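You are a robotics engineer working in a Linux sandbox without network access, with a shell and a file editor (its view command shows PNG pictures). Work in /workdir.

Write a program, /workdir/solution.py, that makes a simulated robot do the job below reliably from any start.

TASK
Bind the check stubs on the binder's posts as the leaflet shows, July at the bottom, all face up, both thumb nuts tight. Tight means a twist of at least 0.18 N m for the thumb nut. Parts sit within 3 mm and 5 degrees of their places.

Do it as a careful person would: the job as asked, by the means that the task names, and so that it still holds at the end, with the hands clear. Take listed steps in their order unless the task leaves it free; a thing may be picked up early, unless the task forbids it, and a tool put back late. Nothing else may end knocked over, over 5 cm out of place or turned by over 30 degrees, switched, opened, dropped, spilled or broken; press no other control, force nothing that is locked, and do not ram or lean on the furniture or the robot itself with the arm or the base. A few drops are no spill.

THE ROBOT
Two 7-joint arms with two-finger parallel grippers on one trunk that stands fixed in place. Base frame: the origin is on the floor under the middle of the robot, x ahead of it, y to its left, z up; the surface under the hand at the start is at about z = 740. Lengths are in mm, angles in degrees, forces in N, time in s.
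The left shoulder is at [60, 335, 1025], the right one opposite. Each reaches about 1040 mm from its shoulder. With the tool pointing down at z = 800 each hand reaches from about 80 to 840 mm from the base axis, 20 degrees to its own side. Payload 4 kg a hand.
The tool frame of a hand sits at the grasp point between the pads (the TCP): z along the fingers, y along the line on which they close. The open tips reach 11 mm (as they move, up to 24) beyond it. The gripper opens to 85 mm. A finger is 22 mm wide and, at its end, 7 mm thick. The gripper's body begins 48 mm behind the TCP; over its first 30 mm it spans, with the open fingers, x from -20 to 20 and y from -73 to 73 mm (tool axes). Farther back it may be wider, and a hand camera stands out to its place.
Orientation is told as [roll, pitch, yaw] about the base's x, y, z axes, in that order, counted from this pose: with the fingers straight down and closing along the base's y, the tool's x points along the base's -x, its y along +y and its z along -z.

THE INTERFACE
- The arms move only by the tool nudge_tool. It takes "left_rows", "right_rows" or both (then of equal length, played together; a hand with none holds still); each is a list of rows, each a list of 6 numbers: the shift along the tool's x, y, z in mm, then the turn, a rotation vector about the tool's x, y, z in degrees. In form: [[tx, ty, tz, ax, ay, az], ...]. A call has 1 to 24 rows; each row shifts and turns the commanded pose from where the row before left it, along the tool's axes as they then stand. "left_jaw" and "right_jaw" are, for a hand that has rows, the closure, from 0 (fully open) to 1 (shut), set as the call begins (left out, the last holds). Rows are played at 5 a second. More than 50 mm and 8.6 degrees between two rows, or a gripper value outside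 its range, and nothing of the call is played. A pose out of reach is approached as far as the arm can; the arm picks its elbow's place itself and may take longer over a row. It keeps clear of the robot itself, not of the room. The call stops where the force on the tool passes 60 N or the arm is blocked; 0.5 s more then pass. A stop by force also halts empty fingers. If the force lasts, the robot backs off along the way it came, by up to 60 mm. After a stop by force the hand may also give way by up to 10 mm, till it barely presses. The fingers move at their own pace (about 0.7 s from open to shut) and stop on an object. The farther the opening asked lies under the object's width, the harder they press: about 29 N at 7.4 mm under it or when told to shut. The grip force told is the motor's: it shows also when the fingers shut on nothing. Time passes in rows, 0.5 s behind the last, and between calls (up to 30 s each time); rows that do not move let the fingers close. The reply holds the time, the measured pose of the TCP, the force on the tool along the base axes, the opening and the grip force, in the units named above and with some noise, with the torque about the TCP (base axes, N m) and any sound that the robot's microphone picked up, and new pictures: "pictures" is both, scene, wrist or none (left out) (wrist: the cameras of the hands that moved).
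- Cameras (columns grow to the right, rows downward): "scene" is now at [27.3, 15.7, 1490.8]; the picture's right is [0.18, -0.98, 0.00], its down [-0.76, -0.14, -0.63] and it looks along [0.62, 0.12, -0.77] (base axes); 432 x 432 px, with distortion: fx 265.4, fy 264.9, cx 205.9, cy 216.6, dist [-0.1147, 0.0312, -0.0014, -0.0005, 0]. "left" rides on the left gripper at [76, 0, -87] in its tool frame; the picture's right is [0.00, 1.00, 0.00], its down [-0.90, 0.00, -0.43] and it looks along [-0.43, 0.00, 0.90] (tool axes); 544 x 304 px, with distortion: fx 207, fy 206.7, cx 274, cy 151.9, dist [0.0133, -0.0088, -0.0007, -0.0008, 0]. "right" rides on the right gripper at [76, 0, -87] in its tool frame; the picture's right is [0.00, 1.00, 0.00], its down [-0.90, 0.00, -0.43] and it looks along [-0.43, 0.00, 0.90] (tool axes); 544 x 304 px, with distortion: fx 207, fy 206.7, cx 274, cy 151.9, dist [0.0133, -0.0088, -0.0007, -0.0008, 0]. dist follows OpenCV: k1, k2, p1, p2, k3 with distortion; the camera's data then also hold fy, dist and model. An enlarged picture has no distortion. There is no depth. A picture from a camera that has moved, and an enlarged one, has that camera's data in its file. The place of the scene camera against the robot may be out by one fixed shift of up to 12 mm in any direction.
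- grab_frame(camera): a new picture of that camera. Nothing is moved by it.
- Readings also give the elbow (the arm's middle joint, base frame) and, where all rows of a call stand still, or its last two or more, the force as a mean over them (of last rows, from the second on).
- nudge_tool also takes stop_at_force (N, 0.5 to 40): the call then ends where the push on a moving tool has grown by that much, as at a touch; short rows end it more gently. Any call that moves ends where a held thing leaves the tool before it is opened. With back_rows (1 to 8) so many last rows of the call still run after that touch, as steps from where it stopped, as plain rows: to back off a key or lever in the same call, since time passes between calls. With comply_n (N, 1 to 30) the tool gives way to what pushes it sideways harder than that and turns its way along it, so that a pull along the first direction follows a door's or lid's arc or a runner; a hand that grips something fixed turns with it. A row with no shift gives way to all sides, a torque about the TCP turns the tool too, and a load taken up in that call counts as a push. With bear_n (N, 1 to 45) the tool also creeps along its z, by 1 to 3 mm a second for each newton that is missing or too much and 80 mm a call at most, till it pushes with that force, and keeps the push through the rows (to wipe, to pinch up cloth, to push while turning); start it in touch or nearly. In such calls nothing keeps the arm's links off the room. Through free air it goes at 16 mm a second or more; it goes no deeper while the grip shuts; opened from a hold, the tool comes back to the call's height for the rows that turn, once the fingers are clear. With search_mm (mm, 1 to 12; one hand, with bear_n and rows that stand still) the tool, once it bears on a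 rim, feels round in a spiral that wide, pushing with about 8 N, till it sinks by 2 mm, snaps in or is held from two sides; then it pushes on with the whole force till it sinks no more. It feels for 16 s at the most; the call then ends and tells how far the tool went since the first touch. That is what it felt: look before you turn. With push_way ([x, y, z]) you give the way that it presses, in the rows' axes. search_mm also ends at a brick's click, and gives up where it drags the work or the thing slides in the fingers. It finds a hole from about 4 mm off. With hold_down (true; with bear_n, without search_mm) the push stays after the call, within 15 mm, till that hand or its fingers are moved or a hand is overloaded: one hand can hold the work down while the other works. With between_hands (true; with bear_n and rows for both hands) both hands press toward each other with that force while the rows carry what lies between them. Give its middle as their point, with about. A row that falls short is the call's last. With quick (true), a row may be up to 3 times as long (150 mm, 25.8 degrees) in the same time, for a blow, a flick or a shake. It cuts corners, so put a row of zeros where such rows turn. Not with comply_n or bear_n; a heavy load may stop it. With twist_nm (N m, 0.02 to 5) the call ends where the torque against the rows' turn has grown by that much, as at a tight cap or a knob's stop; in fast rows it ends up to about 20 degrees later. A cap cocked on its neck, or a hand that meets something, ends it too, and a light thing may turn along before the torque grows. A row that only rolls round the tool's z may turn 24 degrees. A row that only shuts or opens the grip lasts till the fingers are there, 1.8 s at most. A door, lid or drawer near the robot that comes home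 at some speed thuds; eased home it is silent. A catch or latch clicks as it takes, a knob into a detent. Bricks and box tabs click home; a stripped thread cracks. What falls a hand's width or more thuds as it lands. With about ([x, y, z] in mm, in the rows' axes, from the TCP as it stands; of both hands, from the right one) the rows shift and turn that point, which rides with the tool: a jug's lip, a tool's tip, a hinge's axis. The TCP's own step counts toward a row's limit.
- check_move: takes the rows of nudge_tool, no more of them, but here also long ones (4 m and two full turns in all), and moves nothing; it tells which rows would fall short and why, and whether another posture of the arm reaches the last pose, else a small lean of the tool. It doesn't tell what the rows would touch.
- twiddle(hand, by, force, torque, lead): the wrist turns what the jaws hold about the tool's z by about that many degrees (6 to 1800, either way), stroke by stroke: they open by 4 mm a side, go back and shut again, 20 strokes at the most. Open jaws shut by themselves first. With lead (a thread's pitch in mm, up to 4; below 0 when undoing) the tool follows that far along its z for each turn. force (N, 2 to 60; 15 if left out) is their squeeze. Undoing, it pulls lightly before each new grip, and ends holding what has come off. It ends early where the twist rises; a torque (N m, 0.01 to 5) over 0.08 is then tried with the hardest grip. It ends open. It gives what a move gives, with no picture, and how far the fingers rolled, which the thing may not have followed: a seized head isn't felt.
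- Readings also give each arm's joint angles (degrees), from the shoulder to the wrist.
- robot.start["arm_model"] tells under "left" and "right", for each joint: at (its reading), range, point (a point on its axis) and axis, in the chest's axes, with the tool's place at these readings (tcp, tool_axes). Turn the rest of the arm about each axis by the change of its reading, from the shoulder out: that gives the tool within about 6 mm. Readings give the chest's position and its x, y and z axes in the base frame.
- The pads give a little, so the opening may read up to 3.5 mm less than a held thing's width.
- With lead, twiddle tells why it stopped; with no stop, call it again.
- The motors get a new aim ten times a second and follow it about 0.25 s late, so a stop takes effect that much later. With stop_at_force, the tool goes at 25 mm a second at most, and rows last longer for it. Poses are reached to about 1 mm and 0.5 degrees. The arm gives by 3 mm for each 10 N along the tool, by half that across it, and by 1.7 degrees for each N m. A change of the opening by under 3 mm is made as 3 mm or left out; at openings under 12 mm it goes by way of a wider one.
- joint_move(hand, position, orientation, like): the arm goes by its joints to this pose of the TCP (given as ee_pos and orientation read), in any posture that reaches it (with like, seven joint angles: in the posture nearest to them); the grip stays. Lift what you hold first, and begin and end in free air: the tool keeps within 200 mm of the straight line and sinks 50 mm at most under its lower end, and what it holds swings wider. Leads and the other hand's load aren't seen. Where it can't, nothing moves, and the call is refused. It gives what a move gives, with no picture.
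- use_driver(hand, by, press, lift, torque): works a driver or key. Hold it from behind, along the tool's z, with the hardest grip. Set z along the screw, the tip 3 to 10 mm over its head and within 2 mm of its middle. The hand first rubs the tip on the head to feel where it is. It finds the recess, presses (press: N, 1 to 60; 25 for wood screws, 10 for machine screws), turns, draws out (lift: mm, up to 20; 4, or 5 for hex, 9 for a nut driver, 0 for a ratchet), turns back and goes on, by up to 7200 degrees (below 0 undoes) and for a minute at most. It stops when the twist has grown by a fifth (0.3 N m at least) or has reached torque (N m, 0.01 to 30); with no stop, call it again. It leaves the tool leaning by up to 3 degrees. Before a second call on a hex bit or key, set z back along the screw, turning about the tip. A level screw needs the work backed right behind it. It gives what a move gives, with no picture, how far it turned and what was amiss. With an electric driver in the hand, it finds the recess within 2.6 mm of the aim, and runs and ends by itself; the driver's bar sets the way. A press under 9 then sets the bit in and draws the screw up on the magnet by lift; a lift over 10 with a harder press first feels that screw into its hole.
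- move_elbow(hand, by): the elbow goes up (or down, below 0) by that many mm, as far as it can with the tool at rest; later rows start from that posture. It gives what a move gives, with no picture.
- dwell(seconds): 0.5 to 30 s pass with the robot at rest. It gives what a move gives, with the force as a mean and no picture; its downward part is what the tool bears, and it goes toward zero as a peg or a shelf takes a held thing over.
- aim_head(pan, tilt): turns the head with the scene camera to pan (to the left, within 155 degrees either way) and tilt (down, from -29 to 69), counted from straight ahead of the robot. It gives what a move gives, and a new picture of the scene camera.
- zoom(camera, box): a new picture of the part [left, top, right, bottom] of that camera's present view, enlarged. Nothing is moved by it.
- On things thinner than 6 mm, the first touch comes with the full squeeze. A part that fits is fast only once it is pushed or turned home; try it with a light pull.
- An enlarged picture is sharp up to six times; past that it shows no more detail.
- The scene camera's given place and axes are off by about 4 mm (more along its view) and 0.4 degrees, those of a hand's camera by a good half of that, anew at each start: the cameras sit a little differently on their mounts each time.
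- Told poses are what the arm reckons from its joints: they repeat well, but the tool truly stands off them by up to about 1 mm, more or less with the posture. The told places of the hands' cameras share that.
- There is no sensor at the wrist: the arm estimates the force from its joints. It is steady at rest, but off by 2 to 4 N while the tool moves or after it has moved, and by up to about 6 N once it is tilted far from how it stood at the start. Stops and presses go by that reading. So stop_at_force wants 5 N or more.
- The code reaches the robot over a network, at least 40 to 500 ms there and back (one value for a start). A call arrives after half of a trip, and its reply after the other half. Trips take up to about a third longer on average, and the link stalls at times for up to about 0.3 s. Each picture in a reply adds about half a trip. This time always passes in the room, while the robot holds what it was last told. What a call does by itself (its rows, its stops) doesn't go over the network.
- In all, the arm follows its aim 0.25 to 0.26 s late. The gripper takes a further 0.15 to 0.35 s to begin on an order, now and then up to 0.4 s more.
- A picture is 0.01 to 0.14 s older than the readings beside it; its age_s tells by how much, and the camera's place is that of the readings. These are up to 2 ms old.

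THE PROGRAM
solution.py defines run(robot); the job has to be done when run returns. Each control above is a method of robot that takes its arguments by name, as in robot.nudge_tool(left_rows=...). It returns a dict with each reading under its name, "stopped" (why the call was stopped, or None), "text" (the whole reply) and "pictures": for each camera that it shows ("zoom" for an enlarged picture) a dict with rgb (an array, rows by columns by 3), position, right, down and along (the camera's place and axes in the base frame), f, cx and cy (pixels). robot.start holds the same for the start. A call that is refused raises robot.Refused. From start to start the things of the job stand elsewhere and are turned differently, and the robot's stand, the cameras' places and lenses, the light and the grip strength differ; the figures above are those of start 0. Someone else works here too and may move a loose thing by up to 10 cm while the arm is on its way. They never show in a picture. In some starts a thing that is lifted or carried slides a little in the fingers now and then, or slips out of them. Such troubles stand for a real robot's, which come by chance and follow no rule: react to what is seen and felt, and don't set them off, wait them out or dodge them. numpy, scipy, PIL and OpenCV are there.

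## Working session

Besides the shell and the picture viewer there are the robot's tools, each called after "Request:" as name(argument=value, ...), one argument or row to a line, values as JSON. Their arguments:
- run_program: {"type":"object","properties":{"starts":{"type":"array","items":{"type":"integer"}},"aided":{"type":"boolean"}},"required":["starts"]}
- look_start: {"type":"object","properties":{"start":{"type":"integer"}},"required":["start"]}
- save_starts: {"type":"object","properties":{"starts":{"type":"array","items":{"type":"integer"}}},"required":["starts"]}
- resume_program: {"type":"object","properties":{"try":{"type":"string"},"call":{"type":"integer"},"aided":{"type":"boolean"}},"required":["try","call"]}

Start 0 reads:
t: 0.0
left_ee_pos: [423.8, 176.9, 1124.2]
left_orientation: [0.0, 0.1, -0.1]
left_force: [0.0, 0.0, 0.0]
left_moment: [0.0, 0.0, 0.0]
left_opening: 85.0
left_gripper_force: 0.1
left_joint angles: [1.1, 13.0, -28.3, 78.9, 6.2, 89.6, 151.2]
left_elbow: [152.1, 333.9, 1435.2]
right_ee_pos: [419.4, -189.9, 1118.2]
right_orientation: [0.0, 0.1, 0.1]
right_force: [0.0, 0.0, 0.0]
right_moment: [0.0, 0.0, 0.0]
right_opening: 85.0
right_gripper_force: 0.1
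right_joint angles: [-22.5, 18.5, -61.5, 80.9, 16.1, 90.1, 142.4]
right_elbow: [175.1, -387.0, 1426.0]
chest position: [0.0, 0.1, 1024.9]
chest axes: [[1.0, 0.0, 0.0], [0.0, 1.0, 0.0], [0.0, 0.0, 1.0]]
head pan, tilt: [10.6, 50.7]
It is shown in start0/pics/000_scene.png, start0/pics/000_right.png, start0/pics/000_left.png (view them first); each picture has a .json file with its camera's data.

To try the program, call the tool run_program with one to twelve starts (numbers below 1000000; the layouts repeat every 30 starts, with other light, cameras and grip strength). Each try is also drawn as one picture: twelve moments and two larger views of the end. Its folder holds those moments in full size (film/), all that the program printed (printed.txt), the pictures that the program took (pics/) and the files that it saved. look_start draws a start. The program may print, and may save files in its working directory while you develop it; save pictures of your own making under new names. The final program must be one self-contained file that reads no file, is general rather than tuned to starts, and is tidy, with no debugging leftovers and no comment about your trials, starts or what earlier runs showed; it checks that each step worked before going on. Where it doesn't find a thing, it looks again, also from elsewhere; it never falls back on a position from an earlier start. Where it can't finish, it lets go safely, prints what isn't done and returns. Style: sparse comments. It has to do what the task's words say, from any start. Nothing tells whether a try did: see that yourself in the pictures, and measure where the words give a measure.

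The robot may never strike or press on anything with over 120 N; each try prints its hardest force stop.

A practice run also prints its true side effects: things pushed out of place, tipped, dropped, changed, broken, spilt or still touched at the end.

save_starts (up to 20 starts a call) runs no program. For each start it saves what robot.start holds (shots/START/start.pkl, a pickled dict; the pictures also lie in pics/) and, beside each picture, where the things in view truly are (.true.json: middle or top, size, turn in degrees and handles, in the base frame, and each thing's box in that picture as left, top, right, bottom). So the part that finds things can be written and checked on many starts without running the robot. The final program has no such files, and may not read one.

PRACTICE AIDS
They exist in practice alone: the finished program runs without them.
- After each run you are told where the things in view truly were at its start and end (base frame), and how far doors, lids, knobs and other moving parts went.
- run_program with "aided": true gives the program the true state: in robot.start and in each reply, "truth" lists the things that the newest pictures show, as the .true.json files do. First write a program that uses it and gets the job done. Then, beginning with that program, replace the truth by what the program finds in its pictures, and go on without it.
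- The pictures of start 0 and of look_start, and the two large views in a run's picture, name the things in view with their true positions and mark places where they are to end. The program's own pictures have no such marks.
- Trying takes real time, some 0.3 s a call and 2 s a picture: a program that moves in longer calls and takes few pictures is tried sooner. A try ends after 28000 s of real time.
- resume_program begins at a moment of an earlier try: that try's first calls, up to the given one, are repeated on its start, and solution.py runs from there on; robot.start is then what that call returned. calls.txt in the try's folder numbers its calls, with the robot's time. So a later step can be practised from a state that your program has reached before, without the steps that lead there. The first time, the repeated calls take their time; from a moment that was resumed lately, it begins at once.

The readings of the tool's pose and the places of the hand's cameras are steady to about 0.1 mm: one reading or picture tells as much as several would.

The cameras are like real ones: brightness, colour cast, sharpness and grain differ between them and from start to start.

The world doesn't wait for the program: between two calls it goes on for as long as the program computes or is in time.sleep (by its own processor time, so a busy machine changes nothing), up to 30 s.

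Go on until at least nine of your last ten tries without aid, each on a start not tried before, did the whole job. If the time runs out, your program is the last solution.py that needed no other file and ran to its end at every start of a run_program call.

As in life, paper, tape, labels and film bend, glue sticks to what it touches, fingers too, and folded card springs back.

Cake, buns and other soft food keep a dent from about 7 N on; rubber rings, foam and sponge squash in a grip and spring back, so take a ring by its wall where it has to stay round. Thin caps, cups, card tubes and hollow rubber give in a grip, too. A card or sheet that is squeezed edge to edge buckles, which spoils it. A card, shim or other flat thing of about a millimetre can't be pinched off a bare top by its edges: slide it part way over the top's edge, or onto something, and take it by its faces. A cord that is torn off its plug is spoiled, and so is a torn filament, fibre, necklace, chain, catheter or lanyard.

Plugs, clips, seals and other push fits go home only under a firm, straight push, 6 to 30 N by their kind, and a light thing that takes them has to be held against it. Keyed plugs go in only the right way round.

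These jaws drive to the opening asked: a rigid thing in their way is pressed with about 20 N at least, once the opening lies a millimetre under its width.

```bash
cd /workdir; ls -laR . | head -50; for f in start0/pics/*.json; do echo $f; cat $f; echo; done; nproc; free -g; python3 -V; pip list 2>/dev/null
```

```text
.:
total 16
drwxr-xr-x  4 agent agent 4096 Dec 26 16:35 .
drwxr-xr-x 22 root  root  4096 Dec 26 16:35 ..
drwxr-xr-x  2 agent agent 4096 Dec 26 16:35 pics
drwxr-xr-x  3 agent agent 4096 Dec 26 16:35 start0

./pics:
total 8
drwxr-xr-x 2 agent agent 4096 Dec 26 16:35 .
drwxr-xr-x 4 agent agent 4096 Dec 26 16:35 ..

./start0:
total 12
drwxr-xr-x 3 agent agent 4096 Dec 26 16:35 .
drwxr-xr-x 4 agent agent 4096 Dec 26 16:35 ..
drwxr-xr-x 2 agent agent 4096 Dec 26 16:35 pics

./start0/pics:
total 892
drwxr-xr-x 2 agent agent   4096 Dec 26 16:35 .
drwxr-xr-x 3 agent agent   4096 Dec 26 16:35 ..
-rw-r--r-- 1 agent agent    269 Jan  1  1970 000_left.json
-rw-r--r-- 1 agent agent 291797 Jan  1  1970 000_left.png
-rw-r--r-- 1 agent agent    273 Jan  1  1970 000_right.json
-rw-r--r-- 1 agent agent 286664 Jan  1  1970 000_right.png
-rw-r--r-- 1 agent agent    271 Jan  1  1970 000_scene.json
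-rw-r--r-- 1 agent agent 310516 Jan  1  1970 000_scene.png
start0/pics/000_left.json
{"position": [347.7, 177.0, 1209.9], "right": [0.0017, 1.0, 0.0007], "down": [0.9023, -0.0018, 0.431], "along": [0.431, -0.0, -0.9024], "f": 207.0, "cx": 274.0, "cy": 151.9, "fy": 206.7, "dist": [0.0133, -0.0088, -0.0007, -0.0008, 0], "model": "radial", "age_s": 0.032}
start0/pics/000_right.json
{"position": [344.2, -190.8, 1204.7], "right": [-0.0008, 1.0, 0.0005], "down": [0.9023, 0.0005, 0.4311], "along": [0.4311, 0.0007, -0.9023], "f": 207.0, "cx": 274.0, "cy": 151.9, "fy": 206.7, "dist": [0.0133, -0.0088, -0.0007, -0.0008, 0], "model": "radial", "age_s": 0.03}
start0/pics/000_scene.json
{"position": [27.3, 15.7, 1490.8], "right": [0.1848, -0.9828, 0.0], "down": [-0.7604, -0.143, -0.6335], "along": [0.6226, 0.117, -0.7737], "f": 265.4, "cx": 205.9, "cy": 216.6, "fy": 264.9, "dist": [-0.1147, 0.0312, -0.0014, -0.0005, 0], "model": "radial", "age_s": 0.03}
2
               total        used        free      shared  buff/cache   available
Mem:               3           0           3           0           0           3
Swap:              0           0           0
Python 3.13.15
```

View /workdir/start0/pics/000_scene.png

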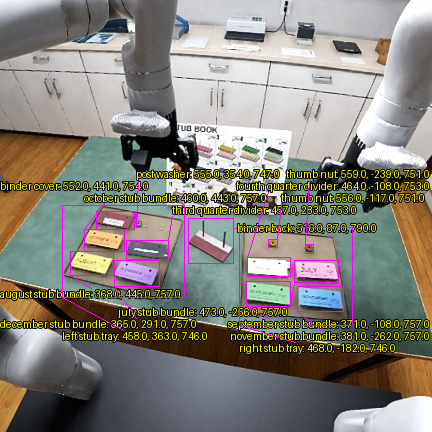

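View /workdir/start0/pics/000_right.png

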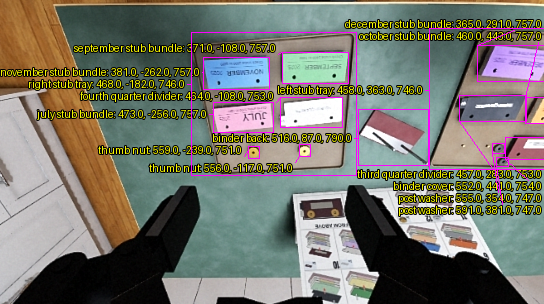

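View /workdir/start0/pics/000_left.png

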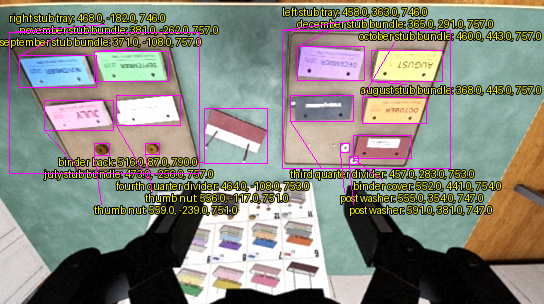

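Request:
save_starts(
  starts=[0,1,2,3,4,5,6,7,8,9,10,11,12,13,14,15,16,17,18,19],
)

```text
shots/0: start.pkl, pics/000_scene.true.json, pics/000_right.true.json, pics/000_left.true.json
shots/1: start.pkl, pics/000_scene.true.json, pics/000_right.true.json, pics/000_left.true.json
shots/2: start.pkl, pics/000_scene.true.json, pics/000_right.true.json, pics/000_left.true.json
shots/3: start.pkl, pics/000_scene.true.json, pics/000_right.true.json, pics/000_left.true.json
shots/4: start.pkl, pics/000_scene.true.json, pics/000_right.true.json, pics/000_left.true.json
shots/5: start.pkl, pics/000_scene.true.json, pics/000_right.true.json, pics/000_left.true.json
shots/6: start.pkl, pics/000_scene.true.json, pics/000_right.true.json, pics/000_left.true.json
shots/7: start.pkl, pics/000_scene.true.json, pics/000_right.true.json, pics/000_left.true.json
shots/8: start.pkl, pics/000_scene.true.json, pics/000_right.true.json, pics/000_left.true.json
shots/9: start.pkl, pics/000_scene.true.json, pics/000_right.true.json, pics/000_left.true.json
shots/10: start.pkl, pics/000_scene.true.json, pics/000_right.true.json, pics/000_left.true.json
shots/11: start.pkl, pics/000_scene.true.json, pics/000_right.true.json, pics/000_left.true.json
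shots/12: start.pkl, pics/000_scene.true.json, pics/000_right.true.json, pics/000_left.true.json
shots/13: start.pkl, pics/000_scene.true.json, pics/000_right.true.json, pics/000_left.true.json
shots/14: start.pkl, pics/000_scene.true.json, pics/000_right.true.json, pics/000_left.true.json
shots/15: start.pkl, pics/000_scene.true.json, pics/000_right.true.json, pics/000_left.true.json
shots/16: start.pkl, pics/000_scene.true.json, pics/000_right.true.json, pics/000_left.true.json
shots/17: start.pkl, pics/000_scene.true.json, pics/000_right.true.json, pics/000_left.true.json
shots/18: start.pkl, pics/000_scene.true.json, pics/000_right.true.json, pics/000_left.true.json
shots/19: start.pkl, pics/000_scene.true.json, pics/000_right.true.json, pics/000_left.true.json
```

Request:
look_start(
  start=1,
)

```text
t: 0.0
left_ee_pos: [449.1, 99.1, 1079.8]
left_orientation: [0.0, 0.0, 0.1]
left_force: [0.0, 0.0, 0.0]
left_moment: [0.0, 0.0, 0.0]
left_opening: 85.2
left_gripper_force: 0.0
left_joint angles: [14.2, 21.4, -25.0, 75.8, 8.9, 84.6, 141.5]
left_elbow: [208.0, 299.0, 1418.0]
right_ee_pos: [446.0, -311.5, 1040.6]
right_orientation: [0.1, 0.1, 0.2]
right_force: [0.0, 0.0, 0.0]
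right_moment: [0.0, 0.0, 0.0]
right_opening: 85.2
right_gripper_force: 0.1
right_joint angles: [-48.7, 38.4, -90.0, 92.9, 38.3, 87.8, 137.1]
right_elbow: [221.0, -530.0, 1357.9]
chest position: [0.2, 0.1, 1024.9]
chest axes: [[1.0, 0.0004, 0.0], [-0.0004, 1.0, 0.0], [0.0, 0.0, 1.0]]
head pan, tilt: [4.1, 49.8]
pictures: runs/002_start1/pics/000_scene.png, runs/002_start1/pics/000_right.png, runs/002_start1/pics/000_left.png
```

```bash
cd /workdir; python3 -c "
import json
for c in ['scene','left','right']:
    d=json.load(open(f'shots/0/pics/000_{c}.true.json'))
    print(c, type(d))
    for x in (d if isinstance(d,list) else d.items()): print(x)
"; python3 -c "
import pickle
d=pickle.load(open('/workdir/shots/0/start.pkl','rb'))
for k,v in d.items():
    if k=='pictures':
        for kk,vv in v.items(): print(kk,{a:(b.shape if hasattr(b,'shape') and a=='rgb' else b) for a,b in vv.items()})
    else: print(k,v)
"; python3 -c "
import numpy, scipy, cv2, PIL; print(numpy.__version__, scipy.__version__, cv2.__version__, PIL.__version__)"
```

```text
scene <class 'dict'>
('time_s', 0.0)
('things', [{'name': 'binder back', 'centre': [516.0, 87.0, 790.0], 'size': [137.0, 66.0, 100.0], 'yaw': -113.0, 'tilt': 0, 'foot_top_z': [740.0, 840.0], 'box': [188, 218, 233, 263]}, {'name': 'july stub bundle', 'centre': [473.0, -256.0, 757.0], 'size': [125.0, 54.0, 11.0], 'yaw': -84.0, 'tilt': 0, 'foot_top_z': [752.0, 763.0], 'box': [294, 260, 338, 282]}, {'name': 'august stub bundle', 'centre': [368.0, 445.0, 757.0], 'size': [125.0, 54.0, 11.0], 'yaw': -91.0, 'tilt': 0, 'foot_top_z': [752.0, 763.0], 'box': [70, 251, 113, 275]}, {'name': 'september stub bundle', 'centre': [371.0, -108.0, 757.0], 'size': [125.0, 54.0, 11.0], 'yaw': -88.0, 'tilt': 0, 'foot_top_z': [752.0, 763.0], 'box': [246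, 281, 290, 306]}, {'name': 'third quarter divider', 'centre': [457.0, 283.0, 753.0], 'size': [137.0, 54.0, 2.0], 'yaw': -88.0, 'tilt': 0, 'foot_top_z': [752.0, 754.0], 'box': [126, 240, 168, 259]}, {'name': 'october stub bundle', 'centre': [460.0, 443.0, 757.0], 'size': [125.0, 54.0, 11.0], 'yaw': -90.0, 'tilt': 0, 'foot_top_z': [752.0, 763.0], 'box': [84, 229, 124, 251]}, {'name': 'november stub bundle', 'centre': [381.0, -262.0, 757.0], 'size': [125.0, 54.0, 11.0], 'yaw': -87.0, 'tilt': 0, 'foot_top_z': [752.0, 763.0], 'box': [297, 286, 343, 311]}, {'name': 'december stub bundle', 'centre': [365.0, 291.0, 757.0], 'size': [125.0, 54.0, 11.0], 'yaw': -94.0, 'tilt': 0, 'foot_top_z': [752.0, 763.0], 'box': [114, 260, 159, 286]}, {'name': 'fourth quarter divider', 'centre': [464.0, -108.0, 753.0], 'size': [137.0, 54.0, 2.0], 'yaw': -84.0, 'tilt': 0, 'foot_top_z': [752.0, 754.0], 'box': [247, 257, 290, 276]}, {'name': 'binder cover', 'centre': [552.0, 441.0, 754.0], 'size': [127.0, 56.0, 4.0], 'yaw': -91.0, 'tilt': 0, 'foot_top_z': [752.0, 756.0], 'box': [96, 211, 134, 229]}, {'name': 'post washer', 'centre': [555.0, 354.0, 747.0], 'size': [21.0, 21.0, 6.0], 'yaw': 99.0, 'tilt': 0, 'foot_top_z': [744.0, 750.0], 'box': [136, 221, 141, 227]}, {'name': 'post washer', 'centre': [591.0, 381.0, 747.0], 'size': [21.0, 21.0, 6.0], 'yaw': -2.0, 'tilt': 0, 'foot_top_z': [744.0, 750.0]}, {'name': 'thumb nut', 'centre': [556.0, -117.0, 751.0], 'size': [26.0, 26.0, 14.0], 'yaw': 94.0, 'tilt': 0, 'foot_top_z': [744.0, 758.0], 'box': [268, 239, 277, 247]}, {'name': 'thumb nut', 'centre': [559.0, -239.0, 751.0], 'size': [26.0, 26.0, 14.0], 'yaw': -163.0, 'tilt': 0, 'foot_top_z': [744.0, 758.0], 'box': [305, 244, 313, 253]}, {'name': 'right stub tray', 'centre': [468.0, -182.0, 746.0], 'size':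 [320.0, 300.0, 12.0], 'yaw': -86.0, 'tilt': 0, 'foot_top_z': [740.0, 752.0], 'box': [239, 227, 352, 325]}, {'name': 'left stub tray', 'centre': [458.0, 363.0, 746.0], 'size': [320.0, 300.0, 12.0], 'yaw': -91.0, 'tilt': 0, 'foot_top_z': [740.0, 752.0], 'box': [62, 205, 184, 297]}])
left <class 'dict'>
('time_s', 0.0)
('things', [{'name': 'binder back', 'centre': [516.0, 87.0, 790.0], 'size': [137.0, 66.0, 100.0], 'yaw': -113.0, 'tilt': 0, 'foot_top_z': [740.0, 840.0], 'box': [204, 108, 267, 163]}, {'name': 'july stub bundle', 'centre': [473.0, -256.0, 757.0], 'size': [125.0, 54.0, 11.0], 'yaw': -84.0, 'tilt': 0, 'foot_top_z': [752.0, 763.0], 'box': [44, 100, 113, 130]}, {'name': 'august stub bundle', 'centre': [368.0, 445.0, 757.0], 'size': [125.0, 54.0, 11.0], 'yaw': -91.0, 'tilt': 0, 'foot_top_z': [752.0, 763.0], 'box': [371, 50, 442, 81]}, {'name': 'september stub bundle', 'centre': [371.0, -108.0, 757.0], 'size': [125.0, 54.0, 11.0], 'yaw': -88.0, 'tilt': 0, 'foot_top_z': [752.0, 763.0], 'box': [94, 51, 168, 81]}, {'name': 'third quarter divider', 'centre': [457.0, 283.0, 753.0], 'size': [137.0, 54.0, 2.0], 'yaw': -88.0, 'tilt': 0, 'foot_top_z': [752.0, 754.0], 'box': [290, 95, 353, 121]}, {'name': 'october stub bundle', 'centre': [460.0, 443.0, 757.0], 'size': [125.0, 54.0, 11.0], 'yaw': -90.0, 'tilt': 0, 'foot_top_z': [752.0, 763.0], 'box': [362, 97, 426, 123]}, {'name': 'november stub bundle', 'centre': [381.0, -262.0, 757.0], 'size': [125.0, 54.0, 11.0], 'yaw': -87.0, 'tilt': 0, 'foot_top_z': [752.0, 763.0], 'box': [19, 55, 96, 87]}, {'name': 'december stub bundle', 'centre': [365.0, 291.0, 757.0], 'size': [125.0, 54.0, 11.0], 'yaw': -94.0, 'tilt': 0, 'foot_top_z': [752.0, 763.0], 'box': [297, 46, 364, 80]}, {'name': 'fourth quarter divider', 'centre': [464.0, -108.0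, 753.0], 'size': [137.0, 54.0, 2.0], 'yaw': -84.0, 'tilt': 0, 'foot_top_z': [752.0, 754.0], 'box': [116, 95, 180, 125]}, {'name': 'binder cover', 'centre': [552.0, 441.0, 754.0], 'size': [127.0, 56.0, 4.0], 'yaw': -91.0, 'tilt': 0, 'foot_top_z': [752.0, 756.0], 'box': [353, 135, 411, 158]}, {'name': 'post washer', 'centre': [555.0, 354.0, 747.0], 'size': [21.0, 21.0, 6.0], 'yaw': 99.0, 'tilt': 0, 'foot_top_z': [744.0, 750.0], 'box': [340, 143, 349, 152]}, {'name': 'post washer', 'centre': [591.0, 381.0, 747.0], 'size': [21.0, 21.0, 6.0], 'yaw': -2.0, 'tilt': 0, 'foot_top_z': [744.0, 750.0], 'box': [349, 156, 358, 164]}, {'name': 'thumb nut', 'centre': [556.0, -117.0, 751.0], 'size': [26.0, 26.0, 14.0], 'yaw': 94.0, 'tilt': 0, 'foot_top_z': [744.0, 758.0], 'box': [145, 143, 159, 154]}, {'name': 'thumb nut', 'centre': [559.0, -239.0, 751.0], 'size': [26.0, 26.0, 14.0], 'yaw': -163.0, 'tilt': 0, 'foot_top_z': [744.0, 758.0], 'box': [94, 143, 109, 155]}, {'name': 'right stub tray', 'centre': [468.0, -182.0, 746.0], 'size': [320.0, 300.0, 12.0], 'yaw': -86.0, 'tilt': 0, 'foot_top_z': [740.0, 752.0], 'box': [9, 32, 199, 173]}, {'name': 'left stub tray', 'centre': [458.0, 363.0, 746.0], 'size': [320.0, 300.0, 12.0], 'yaw': -91.0, 'tilt': 0, 'foot_top_z': [740.0, 752.0], 'box': [282, 30, 450, 168]}])
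right <class 'dict'>
('time_s', 0.0)
('things', [{'name': 'binder back', 'centre': [516.0, 87.0, 790.0], 'size': [137.0, 66.0, 100.0], 'yaw': -113.0, 'tilt': 0, 'foot_top_z': [740.0, 840.0], 'box': [358, 109, 428, 165]}, {'name': 'july stub bundle', 'centre': [473.0, -256.0, 757.0], 'size': [125.0, 54.0, 11.0], 'yaw': -84.0, 'tilt': 0, 'foot_top_z': [752.0, 763.0], 'box': [213, 102, 273, 132]}, {'name': 'august stub bundle', 'centre': [368.0, 445.0, 757.0], 'size': [125.0, 54.0, 11.0], 'yaw': -91.0, 'tilt': 0, 'foot_top_z': [752.0, 763.0]}, {'name': 'september stub bundle', 'centre': [371.0, -108.0, 757.0], 'size': [125.0, 54.0, 11.0], 'yaw': -88.0, 'tilt': 0, 'foot_top_z': [752.0, 763.0], 'box': [282, 52, 348, 83]}, {'name': 'third quarter divider', 'centre': [457.0, 283.0, 753.0], 'size': [137.0, 54.0, 2.0], 'yaw': -88.0, 'tilt': 0, 'foot_top_z': [752.0, 754.0], 'box': [459, 95, 526, 121]}, {'name': 'october stub bundle', 'centre': [460.0, 443.0, 757.0], 'size': [125.0, 54.0, 11.0], 'yaw': -90.0, 'tilt': 0, 'foot_top_z': [752.0, 763.0], 'box': [525, 97, 552, 123]}, {'name': 'november stub bundle', 'centre': [381.0, -262.0, 757.0], 'size': [125.0, 54.0, 11.0], 'yaw': -87.0, 'tilt': 0, 'foot_top_z': [752.0, 763.0], 'box': [203, 57, 269, 89]}, {'name': 'december stub bundle', 'centre': [365.0, 291.0, 757.0], 'size': [125.0, 54.0, 11.0], 'yaw': -94.0, 'tilt': 0, 'foot_top_z': [752.0, 763.0], 'box': [477, 45, 552, 81]}, {'name': 'fourth quarter divider', 'centre': [464.0, -108.0, 753.0], 'size': [137.0, 54.0, 2.0], 'yaw': -84.0, 'tilt': 0, 'foot_top_z': [752.0, 754.0], 'box': [280, 97, 342, 127]}, {'name': 'binder cover', 'centre': [552.0, 441.0, 754.0], 'size': [127.0, 56.0, 4.0], 'yaw': -91.0, 'tilt': 0, 'foot_top_z': [752.0, 756.0], 'box': [505, 137, 552, 159]}, {'name':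 'post washer', 'centre': [555.0, 354.0, 747.0], 'size': [21.0, 21.0, 6.0], 'yaw': 99.0, 'tilt': 0, 'foot_top_z': [744.0, 750.0], 'box': [492, 143, 504, 153]}, {'name': 'post washer', 'centre': [591.0, 381.0, 747.0], 'size': [21.0, 21.0, 6.0], 'yaw': -2.0, 'tilt': 0, 'foot_top_z': [744.0, 750.0], 'box': [496, 157, 508, 166]}, {'name': 'thumb nut', 'centre': [556.0, -117.0, 751.0], 'size': [26.0, 26.0, 14.0], 'yaw': 94.0, 'tilt': 0, 'foot_top_z': [744.0, 758.0], 'box': [299, 144, 310, 156]}, {'name': 'thumb nut', 'centre': [559.0, -239.0, 751.0], 'size': [26.0, 26.0, 14.0], 'yaw': -163.0, 'tilt': 0, 'foot_top_z': [744.0, 758.0], 'box': [248, 146, 259, 158]}, {'name': 'right stub tray', 'centre': [468.0, -182.0, 746.0], 'size': [320.0, 300.0, 12.0], 'yaw': -86.0, 'tilt': 0, 'foot_top_z': [740.0, 752.0], 'box': [191, 32, 356, 175]}, {'name': 'left stub tray', 'centre': [458.0, 363.0, 746.0], 'size': [320.0, 300.0, 12.0], 'yaw': -91.0, 'tilt': 0, 'foot_top_z': [740.0, 752.0], 'box': [429, 28, 552, 169]}])
stopped None
text t: 0.0
left_ee_pos: [423.8, 176.9, 1124.2]
left_orientation: [0.0, 0.1, -0.1]
left_force: [0.0, 0.0, 0.0]
left_moment: [0.0, 0.0, 0.0]
left_opening: 85.0
left_gripper_force: 0.1
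left_joint angles: [1.1, 13.0, -28.3, 78.9, 6.2, 89.6, 151.2]
left_elbow: [152.1, 333.9, 1435.2]
right_ee_pos: [419.4, -189.9, 1118.2]
right_orientation: [0.0, 0.1, 0.1]
right_force: [0.0, 0.0, 0.0]
right_moment: [0.0, 0.0, 0.0]
right_opening: 85.0
right_gripper_force: 0.1
right_joint angles: [-22.5, 18.5, -61.5, 80.9, 16.1, 90.1, 142.4]
right_elbow: [175.1, -387.0, 1426.0]
chest position: [0.0, 0.1, 1024.9]
chest axes: [[1.0, 0.0, 0.0], [0.0, 1.0, 0.0], [0.0, 0.0, 1.0]]
head pan, tilt: [10.6, 50.7]
t 0.0
left_ee_pos [423.8, 176.9, 1124.2]
left_orientation [0.0, 0.1, -0.1]
left_force [0.0, 0.0, 0.0]
left_moment [0.0, 0.0, 0.0]
left_opening 85.0
left_gripper_force 0.1
left_joint angles [1.1, 13.0, -28.3, 78.9, 6.2, 89.6, 151.2]
left_elbow [152.1, 333.9, 1435.2]
right_ee_pos [419.4, -189.9, 1118.2]
right_orientation [0.0, 0.1, 0.1]
right_force [0.0, 0.0, 0.0]
right_moment [0.0, 0.0, 0.0]
right_opening 85.0
right_gripper_force 0.1
right_joint angles [-22.5, 18.5, -61.5, 80.9, 16.1, 90.1, 142.4]
right_elbow [175.1, -387.0, 1426.0]
chest position [0.0, 0.1, 1024.9]
chest axes [[1.0, 0.0, 0.0], [0.0, 1.0, 0.0], [0.0, 0.0, 1.0]]
head pan, tilt [10.6, 50.7]
scene {'position': array([  27.3,   15.7, 1490.8]), 'right': array([ 0.1848, -0.9828,  0.    ]), 'down': array([-0.7604, -0.143 , -0.6335]), 'along': array([ 0.6226,  0.117 , -0.7737]), 'f': 265.4, 'cx': 205.9, 'cy': 216.6, 'fy': 264.9, 'dist': array([-0.1147,  0.0312, -0.0014, -0.0005,  0.    ]), 'model': 'radial', 'age_s': 0.03, 'rgb': (432, 432, 3)}
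right {'position': array([ 344.2, -190.8, 1204.7]), 'right': array([-8.e-04,  1.e+00,  5.e-04]), 'down': array([9.023e-01, 5.000e-04, 4.311e-01]), 'along': array([ 4.311e-01,  7.000e-04, -9.023e-01]), 'f': 207.0, 'cx': 274.0, 'cy': 151.9, 'fy': 206.7, 'dist': array([ 0.0133, -0.0088, -0.0007, -0.0008,  0.    ]), 'model': 'radial', 'age_s': 0.03, 'rgb': (304, 544, 3)}
left {'position': array([ 347.7,  177. , 1209.9]), 'right': array([1.7e-03, 1.0e+00, 7.0e-04]), 'down': array([ 0.9023, -0.0018,  0.431 ]), 'along': array([ 0.431 , -0.    , -0.9024]), 'f': 207.0, 'cx': 274.0, 'cy': 151.9, 'fy': 206.7, 'dist': array([ 0.0133, -0.0088, -0.0007, -0.0008,  0.    ]), 'model': 'radial', 'age_s': 0.032, 'rgb': (304, 544, 3)}
arm_model {'left': {'at': [1.1, 13.05, -28.33, 78.92, 6.15, 89.63, 151.21], 'range': [[-175.0, 175.0], [-126.0, 126.0], [-175.0, 175.0], [2.0, 145.0], [-175.0, 175.0], [-117.0, 117.0], [-175.0, 175.0]], 'point': [[60.0, 330.0, -128.4], [60.1, 335.4, 0.0], [107.7, 340.8, 204.9], [152.1, 334.4, 410.6], [331.6, 228.2, 409.7], [424.3, 176.9, 408.8], [424.0, 176.9, 241.4]], 'axis': [[0.0, 0.0, -1.0], [0.0193, 0.9998, 0.0], [0.2257, -0.0044, 0.9742], [0.4792, 0.8711, -0.1071], [0.8757, -0.4827, -0.0077], [0.4827, 0.8758, 0.0], [-0.0011, 0.0006, -1.0]], 'slides': [False, False, False, False, False, False, False], 'tcp': [423.9, 176.9, 99.3], 'tool_axes': [[-1.0, 0.0014, 0.0011], [0.0014, 1.0, 0.0006], [-0.0011, 0.0006, -1.0]]}, 'right': {'at': [-22.55, 18.48, -61.51, 80.91, 16.14, 90.07, 142.4], 'range': [[-175.0, 175.0], [-126.0, 126.0], [-175.0, 175.0], [2.0, 145.0], [-175.0, 175.0], [-117.0, 117.0], [-175.0, 175.0]], 'point': [[60.0, -330.0, -128.4], [57.9, -335.0, 0.0], [117.1, -366.4, 199.5], [175.0, -387.2, 400.8], [336.2, -255.0, 402.7], [420.0, -190.1, 402.8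], [419.7, -189.9, 235.3]], 'axis': [[0.0, 0.0, 1.0], [0.3834, 0.9236, 0.0], [-0.2928, 0.1216, -0.9484], [-0.587, 0.7601, 0.2787], [-0.7916, -0.6111, -0.0005], [-0.6111, 0.7916, 0.0008], [0.001, -0.0002, 1.0]], 'slides': [False, False, False, False, False, False, False], 'tcp': [419.5, -189.9, 93.3], 'tool_axes': [[-1.0, -0.0011, 0.001], [-0.0011, 1.0, 0.0002], [-0.001, 0.0002, -1.0]]}}
2.3.5 1.16.1 4.12.0 12.3.0
```

View /workdir/runs/002_start1/pics/000_scene.png

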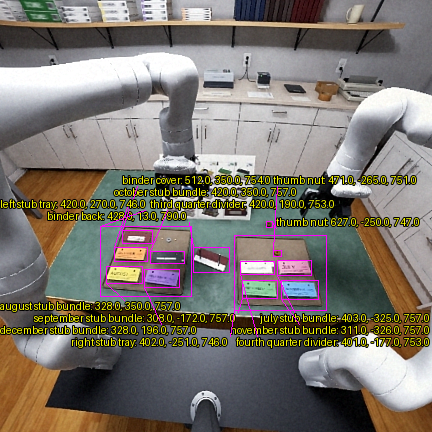

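Request:
save_starts(
  starts=[20,21,22,23,24,25,26,27,28,29],
)

```text
shots/20: start.pkl, pics/000_scene.true.json, pics/000_right.true.json, pics/000_left.true.json
shots/21: start.pkl, pics/000_scene.true.json, pics/000_right.true.json, pics/000_left.true.json
shots/22: start.pkl, pics/000_scene.true.json, pics/000_right.true.json, pics/000_left.true.json
shots/23: start.pkl, pics/000_scene.true.json, pics/000_right.true.json, pics/000_left.true.json
shots/24: start.pkl, pics/000_scene.true.json, pics/000_right.true.json, pics/000_left.true.json
shots/25: start.pkl, pics/000_scene.true.json, pics/000_right.true.json, pics/000_left.true.json
shots/26: start.pkl, pics/000_scene.true.json, pics/000_right.true.json, pics/000_left.true.json
shots/27: start.pkl, pics/000_scene.true.json, pics/000_right.true.json, pics/000_left.true.json
shots/28: start.pkl, pics/000_scene.true.json, pics/000_right.true.json, pics/000_left.true.json
shots/29: start.pkl, pics/000_scene.true.json, pics/000_right.true.json, pics/000_left.true.json
```

```bash
cd /workdir; cat > tr.py <<'E'
import json,sys,pickle
def truth(s):
    out=[]
    for c in ['scene','left','right']:
        d=json.load(open(f'/workdir/shots/{s}/pics/000_{c}.true.json'))
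        for t in d['things']:
            t={k:v for k,v in t.items() if k!='box'}
            if t not in out: out.append(t)
    return out
if __name__=='__main__':
    for s in map(int,sys.argv[1:]):
        d=pickle.load(open(f'shots/{s}/start.pkl','rb'))
        print('---',s,d['left_ee_pos'],d['right_ee_pos'],d['chest position'],d['head pan, tilt'])
        for t in sorted(truth(s),key=lambda t:t['name']):
            print('  ',t['name'][:22].ljust(22),t['centre'],t['size'],t['yaw'],t['tilt'],t['foot_top_z'],{k:v for k,v in t.items() if k not in('name','centre','size','yaw','tilt','foot_top_z')} or '')
E
python3 tr.py 1 2 3 4 5
```

```text
--- 1 [449.1, 99.1, 1079.8] [446.0, -311.5, 1040.6] [0.2, 0.1, 1024.9] [4.1, 49.8]
   august stub bundle     [328.0, 350.0, 757.0] [125.0, 54.0, 11.0] -90.0 0 [752.0, 763.0] 
   binder back            [428.0, 13.0, 790.0] [137.0, 66.0, 100.0] 71.0 0 [740.0, 840.0] 
   binder cover           [512.0, 350.0, 754.0] [127.0, 56.0, 4.0] -90.0 0 [752.0, 756.0] 
   december stub bundle   [328.0, 196.0, 757.0] [125.0, 54.0, 11.0] -93.0 0 [752.0, 763.0] 
   fourth quarter divider [401.0, -177.0, 753.0] [137.0, 54.0, 2.0] -87.0 0 [752.0, 754.0] 
   july stub bundle       [403.0, -325.0, 757.0] [125.0, 54.0, 11.0] -87.0 0 [752.0, 763.0] 
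   left stub tray         [420.0, 270.0, 746.0] [320.0, 300.0, 12.0] -90.0 0 [740.0, 752.0] 
   november stub bundle   [311.0, -326.0, 757.0] [125.0, 54.0, 11.0] -90.0 0 [752.0, 763.0] 
   october stub bundle    [420.0, 350.0, 757.0] [125.0, 54.0, 11.0] -89.0 0 [752.0, 763.0] 
   post washer            [652.0, 302.0, 743.0] [21.0, 21.0, 6.0] -130.0 0 [740.0, 746.0] 
   post washer            [509.0, 204.0, 747.0] [21.0, 21.0, 6.0] -105.0 0 [744.0, 750.0] 
   right stub tray        [402.0, -251.0, 746.0] [320.0, 300.0, 12.0] -89.0 0 [740.0, 752.0] 
   september stub bundle  [308.0, -172.0, 757.0] [125.0, 54.0, 11.0] -91.0 0 [752.0, 763.0] 
   third quarter divider  [420.0, 190.0, 753.0] [137.0, 54.0, 2.0] -87.0 0 [752.0, 754.0] 
   thumb nut              [627.0, -250.0, 747.0] [26.0, 26.0, 14.0] -7.0 0 [740.0, 754.0] 
   thumb nut              [471.0, -265.0, 751.0] [26.0, 26.0, 14.0] -76.0 0 [744.0, 758.0] 
--- 2 [465.6, 280.8, 1044.5] [425.7, -172.4, 1076.7] [-0.1, 0.2, 1024.8] [10.3, 51.7]
   august stub bundle     [378.0, 447.0, 757.0] [125.0, 54.0, 11.0] -92.0 0 [752.0, 763.0] 
   binder back            [518.0, 96.0, 790.0] [137.0, 66.0, 100.0] -145.0 0 [740.0, 840.0] 
   binder cover           [562.0, 440.0, 754.0] [127.0, 56.0, 4.0] -92.0 0 [752.0, 756.0] 
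   december stub bundle   [372.0, 293.0, 757.0] [125.0, 54.0, 11.0] -95.0 0 [752.0, 763.0] 
   fourth quarter divider [495.0, -99.0, 753.0] [137.0, 54.0, 2.0] -89.0 0 [752.0, 754.0] 
   july stub bundle       [493.0, -247.0, 757.0] [125.0, 54.0, 11.0] -89.0 0 [752.0, 763.0] 
   left stub tray         [466.0, 364.0, 746.0] [320.0, 300.0, 12.0] -92.0 0 [740.0, 752.0] 
   november stub bundle   [401.0, -246.0, 757.0] [125.0, 54.0, 11.0] -92.0 0 [752.0, 763.0] 
   october stub bundle    [470.0, 443.0, 757.0] [125.0, 54.0, 11.0] -91.0 0 [752.0, 763.0] 
   post washer            [564.0, 367.0, 747.0] [21.0, 21.0, 6.0] -88.0 0 [744.0, 750.0] 
   post washer            [598.0, 326.0, 747.0] [21.0, 21.0, 6.0] -63.0 0 [744.0, 750.0] 
   right stub tray        [494.0, -173.0, 746.0] [320.0, 300.0, 12.0] -91.0 0 [740.0, 752.0] 
   september stub bundle  [403.0, -92.0, 757.0] [125.0, 54.0, 11.0] -93.0 0 [752.0, 763.0] 
   third quarter divider  [463.0, 284.0, 753.0] [137.0, 54.0, 2.0] -89.0 0 [752.0, 754.0] 
   thumb nut              [571.0, -110.0, 751.0] [26.0, 26.0, 14.0] 71.0 0 [744.0, 758.0] 
   thumb nut              [560.0, -274.0, 751.0] [26.0, 26.0, 14.0] -88.0 0 [744.0, 758.0] 
--- 3 [440.3, 132.2, 1059.3] [421.3, -183.5, 1082.3] [0.1, 0.1, 1024.9] [2.1, 53.5]
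   august stub bundle     [486.0, 392.0, 757.0] [125.0, 54.0, 11.0] -89.0 0 [752.0, 763.0] 
   binder back            [550.0, 42.0, 790.0] [137.0, 66.0, 100.0] -162.0 0 [740.0, 840.0] 
   binder cover           [670.0, 395.0, 754.0] [127.0, 56.0, 4.0] -89.0 0 [752.0, 756.0] 
   december stub bundle   [488.0, 238.0, 757.0] [125.0, 54.0, 11.0] -92.0 0 [752.0, 763.0] 
   fourth quarter divider [580.0, -171.0, 753.0] [137.0, 54.0, 2.0] -94.0 0 [752.0, 754.0] 
   july stub bundle       [565.0, -318.0, 757.0] [125.0, 54.0, 11.0] -94.0 0 [752.0, 763.0] 
   left stub tray         [579.0, 314.0, 746.0] [320.0, 300.0, 12.0] -89.0 0 [740.0, 752.0] 
   november stub bundle   [474.0, -309.0, 757.0] [125.0, 54.0, 11.0] -97.0 0 [752.0, 763.0] 
   october stub bundle    [578.0, 394.0, 757.0] [125.0, 54.0, 11.0] -88.0 0 [752.0, 763.0] 
   post washer            [713.0, 388.0, 747.0] [21.0, 21.0, 6.0] -172.0 0 [744.0, 750.0] 
   post washer            [666.0, 182.0, 747.0] [21.0, 21.0, 6.0] 2.0 0 [744.0, 750.0] 
   right stub tray        [573.0, -244.0, 746.0] [320.0, 300.0, 12.0] -96.0 0 [740.0, 752.0] 
   september stub bundle  [489.0, -155.0, 757.0] [125.0, 54.0, 11.0] -98.0 0 [752.0, 763.0] 
   third quarter divider  [580.0, 234.0, 753.0] [137.0, 54.0, 2.0] -86.0 0 [752.0, 754.0] 
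   thumb nut              [679.0, -170.0, 751.0] [26.0, 26.0, 14.0] -78.0 0 [744.0, 758.0] 
   thumb nut              [636.0, -372.0, 751.0] [26.0, 26.0, 14.0] -121.0 0 [744.0, 758.0] 
--- 4 [452.4, 80.4, 1058.0] [469.5, -274.5, 1090.3] [0.2, -0.2, 1024.7] [-1.7, 58.3]
   august stub bundle     [478.0, 350.0, 757.0] [125.0, 54.0, 11.0] -90.0 0 [752.0, 763.0] 
   binder back            [624.0, -3.0, 790.0] [137.0, 66.0, 100.0] -104.0 0 [740.0, 840.0] 
   binder cover           [662.0, 350.0, 754.0] [127.0, 56.0, 4.0] -90.0 0 [752.0, 756.0] 
   december stub bundle   [478.0, 196.0, 757.0] [125.0, 54.0, 11.0] -93.0 0 [752.0, 763.0] 
   fourth quarter divider [570.0, -196.0, 753.0] [137.0, 54.0, 2.0] -88.0 0 [752.0, 754.0] 
   july stub bundle       [570.0, -344.0, 757.0] [125.0, 54.0, 11.0] -88.0 0 [752.0, 763.0] 
   left stub tray         [570.0, 270.0, 746.0] [320.0, 300.0, 12.0] -90.0 0 [740.0, 752.0] 
   november stub bundle   [478.0, -344.0, 757.0] [125.0, 54.0, 11.0] -91.0 0 [752.0, 763.0] 
   october stub bundle    [570.0, 350.0, 757.0] [125.0, 54.0, 11.0] -89.0 0 [752.0, 763.0] 
   post washer            [659.0, 125.0, 747.0] [21.0, 21.0, 6.0] -164.0 0 [744.0, 750.0] 
   post washer            [733.0, 297.0, 743.0] [21.0, 21.0, 6.0] 170.0 0 [740.0, 746.0] 
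   right stub tray        [570.0, -270.0, 746.0] [320.0, 300.0, 12.0] -90.0 0 [740.0, 752.0] 
   september stub bundle  [478.0, -190.0, 757.0] [125.0, 54.0, 11.0] -92.0 0 [752.0, 763.0] 
   third quarter divider  [570.0, 190.0, 753.0] [137.0, 54.0, 2.0] -87.0 0 [752.0, 754.0] 
   thumb nut              [761.0, -307.0, 747.0] [26.0, 26.0, 14.0] -86.0 0 [740.0, 754.0] 
   thumb nut              [681.0, -316.0, 751.0] [26.0, 26.0, 14.0] -80.0 0 [744.0, 758.0] 
--- 5 [426.9, 171.2, 1068.5] [460.4, -288.9, 1073.9] [-0.0, 0.0, 1024.8] [-1.2, 47.9]
   august stub bundle     [378.0, 350.0, 757.0] [125.0, 54.0, 11.0] -90.0 0 [752.0, 763.0] 
   binder back            [523.0, 31.0, 790.0] [137.0, 66.0, 100.0] -21.0 0 [740.0, 840.0] 
   binder cover           [562.0, 350.0, 754.0] [127.0, 56.0, 4.0] -90.0 0 [752.0, 756.0] 
   december stub bundle   [378.0, 196.0, 757.0] [125.0, 54.0, 11.0] -93.0 0 [752.0, 763.0] 
   fourth quarter divider [468.0, -186.0, 753.0] [137.0, 54.0, 2.0] -89.0 0 [752.0, 754.0] 
   july stub bundle       [464.0, -334.0, 757.0] [125.0, 54.0, 11.0] -89.0 0 [752.0, 763.0] 
   left stub tray         [470.0, 270.0, 746.0] [320.0, 300.0, 12.0] -90.0 0 [740.0, 752.0] 
   november stub bundle   [372.0, -332.0, 757.0] [125.0, 54.0, 11.0] -92.0 0 [752.0, 763.0] 
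   october stub bundle    [470.0, 350.0, 757.0] [125.0, 54.0, 11.0] -89.0 0 [752.0, 763.0] 
   post washer            [546.0, 196.0, 747.0] [21.0, 21.0, 6.0] 90.0 0 [744.0, 750.0] 
   post washer            [653.0, 250.0, 743.0] [21.0, 21.0, 6.0] 40.0 0 [740.0, 746.0] 
   right stub tray        [466.0, -260.0, 746.0] [320.0, 300.0, 12.0] -91.0 0 [740.0, 752.0] 
   september stub bundle  [376.0, -178.0, 757.0] [125.0, 54.0, 11.0] -93.0 0 [752.0, 763.0] 
   third quarter divider  [470.0, 190.0, 753.0] [137.0, 54.0, 2.0] -87.0 0 [752.0, 754.0] 
   thumb nut              [579.0, -175.0, 751.0] [26.0, 26.0, 14.0] -57.0 0 [744.0, 758.0] 
   thumb nut              [578.0, -359.0, 751.0] [26.0, 26.0, 14.0] -125.0 0 [744.0, 758.0] 
```

```bash
cd /workdir; python3 - <<'E'
from tr import truth
import numpy as np
for s in range(30):
    T=truth(s)
    def g(n): return [t for t in T if t['name'].startswith(n)]
    b=g('binder back')[0]
    print(s,'B',[int(v) for v in b['centre'][:2]],b['yaw'],b['foot_top_z'][0],'L',[int(v) for v in g('left')[0]['centre'][:2]],g('left')[0]['yaw'],'R',[int(v) for v in g('right')[0]['centre'][:2]],g('right')[0]['yaw'],'W',[[int(v) for v in t['centre']] for t in g('post')],'N',[[int(v) for v in t['centre']] for t in g('thumb')],len(T))
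for s in range(30):
    T=truth(s)
    def g(n): return [t for t in T if t['name'].startswith(n)]
    o=[]
    for n in ['july','aug','sep','third','oct','nov','dec','fourth','binder cover']:
        t=g(n)[0]
        tr=g('left' if t['centre'][1]>g('binder back')[0]['centre'][1] else 'right')[0]
        a=np.radians(tr['yaw']+90); d=np.array(t['centre'][:2])-tr['centre'][:2]
        l=np.array([[np.cos(a),np.sin(a)],[-np.sin(a),np.cos(a)]])@d
        o.append(f"{n[:3]}{tr['name'][0]}({l[0]:.0f},{l[1]:.0f},{t['yaw']-tr['yaw']:.0f})")
    print(s,*o)
E
```

```text
0 B [516, 87] -113.0 740.0 L [458, 363] -91.0 R [468, -182] -86.0 W [[555, 354, 747], [591, 381, 747]] N [[556, -117, 751], [559, -239, 751]] 16
1 B [428, 13] 71.0 740.0 L [420, 270] -90.0 R [402, -251] -89.0 W [[652, 302, 743], [509, 204, 747]] N [[627, -250, 747], [471, -265, 751]] 16
2 B [518, 96] -145.0 740.0 L [466, 364] -92.0 R [494, -173] -91.0 W [[564, 367, 747], [598, 326, 747]] N [[571, -110, 751], [560, -274, 751]] 16
3 B [550, 42] -162.0 740.0 L [579, 314] -89.0 R [573, -244] -96.0 W [[713, 388, 747], [666, 182, 747]] N [[679, -170, 751], [636, -372, 751]] 16
4 B [624, -3] -104.0 740.0 L [570, 270] -90.0 R [570, -270] -90.0 W [[659, 125, 747], [733, 297, 743]] N [[761, -307, 747], [681, -316, 751]] 16
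5 B [523, 31] -21.0 740.0 L [470, 270] -90.0 R [466, -260] -91.0 W [[546, 196, 747], [653, 250, 743]] N [[579, -175, 751], [578, -359, 751]] 16
6 B [445, -84] 32.0 740.0 L [420, 170] -90.0 R [396, -374] -86.0 W [[590, 154, 743], [622, 229, 743]] N [[596, -327, 747], [461, -439, 751]] 16
7 B [533, 62] -160.0 740.0 L [506, 312] -92.0 R [513, -199] -91.0 W [[664, 226, 743], [742, 356, 743]] N [[753, -276, 747], [608, -306, 751]] 16
8 B [522, -64] -81.0 740.0 L [507, 202] -92.0 R [500, -335] -92.0 W [[741, 210, 743], [699, 228, 743]] N [[601, -214, 751], [555, -416, 751]] 16
9 B [479, 57] 141.0 740.0 L [458, 323] -93.0 R [467, -251] -96.0 W [[763, 290, 743], [644, 231, 743]] N [[592, -162, 751], [561, -245, 751]] 16
10 B [520, -6] -78.0 740.0 L [507, 264] -95.0 R [512, -267] -93.0 W [[666, 226, 743], [701, 311, 743]] N [[614, -138, 751], [581, -286, 751]] 16
11 B [549, 59] -96.0 740.0 L [563, 308] -89.0 R [574, -253] -95.0 W [[691, 243, 747], [780, 324, 743]] N [[714, -166, 751], [643, -244, 751]] 16
12 B [481, 83] 173.0 740.0 L [462, 316] -88.0 R [471, -189] -93.0 W [[562, 326, 747], [586, 229, 747]] N [[600, -164, 751], [561, -257, 751]] 16
13 B [449, -85] -78.0 740.0 L [470, 170] -90.0 R [468, -377] -88.0 W [[605, 204, 747], [631, 115, 743]] N [[592, -345, 751], [540, -485, 751]] 16
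14 B [551, 65] 5.0 740.0 L [570, 320] -90.0 R [574, -213] -95.0 W [[733, 379, 743], [645, 198, 747]] N [[698, -125, 751], [647, -253, 751]] 16
15 B [447, -125] -146.0 740.0 L [470, 170] -90.0 R [465, -396] -91.0 W [[655, 240, 743], [569, 54, 747]] N [[570, -318, 751], [579, -410, 751]] 16
16 B [570, -114] 103.0 740.0 L [520, 170] -90.0 R [520, -370] -90.0 W [[703, 200, 743], [687, 102, 743]] N [[640, -388, 751], [635, -445, 751]] 16
17 B [502, 54] 46.0 740.0 L [520, 320] -90.0 R [506, -222] -95.0 W [[636, 237, 747], [691, 265, 743]] N [[644, -140, 751], [580, -206, 751]] 16
18 B [665, -1] -74.0 740.0 L [620, 270] -90.0 R [612, -284] -95.0 W [[829, 258, 743], [723, 182, 747]] N [[707, -196, 751], [669, -328, 751]] 16
19 B [417, 53] 3.0 740.0 L [420, 318] -91.0 R [409, -242] -87.0 W [[548, 276, 747], [518, 181, 747]] N [[527, -141, 751], [510, -233, 751]] 16
20 B [524, 24] -7.0 740.0 L [527, 330] -97.0 R [521, -240] -87.0 W [[631, 310, 747], [650, 249, 747]] N [[611, -124, 751], [612, -228, 751]] 16
21 B [618, 6] -92.0 740.0 L [561, 264] -89.0 R [575, -280] -82.0 W [[652, 127, 747], [664, 250, 747]] N [[697, -190, 751], [680, -240, 751]] 16
22 B [485, -91] -86.0 740.0 L [448, 173] -95.0 R [462, -357] -95.0 W [[637, 138, 743], [683, 191, 743]] N [[595, -364, 751], [523, -487, 751]] 16
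23 B [528, -51] -3.0 740.0 L [507, 206] -90.0 R [520, -320] -90.0 W [[741, 255, 743], [635, 117, 747]] N [[731, -295, 747], [603, -314, 751]] 16
24 B [420, -33] -94.0 740.0 L [420, 220] -90.0 R [420, -320] -90.0 W [[555, 198, 747], [623, 208, 743]] N [[596, -269, 747], [496, -375, 751]] 16
25 B [581, -27] -135.0 740.0 L [568, 235] -92.0 R [567, -284] -88.0 W [[654, 235, 747], [729, 175, 743]] N [[690, -181, 751], [649, -340, 751]] 16
26 B [504, 103] -63.0 740.0 L [520, 370] -90.0 R [491, -163] -87.0 W [[722, 409, 743], [745, 342, 743]] N [[610, -130, 751], [589, -263, 751]] 16Traceback (most recent call last):
  File "<stdin>", line 7, in <module>
IndexError: list index out of range
```

```bash
cd /workdir; python3 - <<'E'
import pickle, numpy as np
from PIL import Image
ims=[]
for s in range(12):
    d=pickle.load(open(f'shots/{s}/start.pkl','rb'))
    ims.append(d['pictures']['scene']['rgb'])
im=np.vstack([np.hstack(ims[i*4:i*4+4]) for i in range(3)])
Image.fromarray(im).save('pics/m_scene.png')
E
```

```text
(no output)
```

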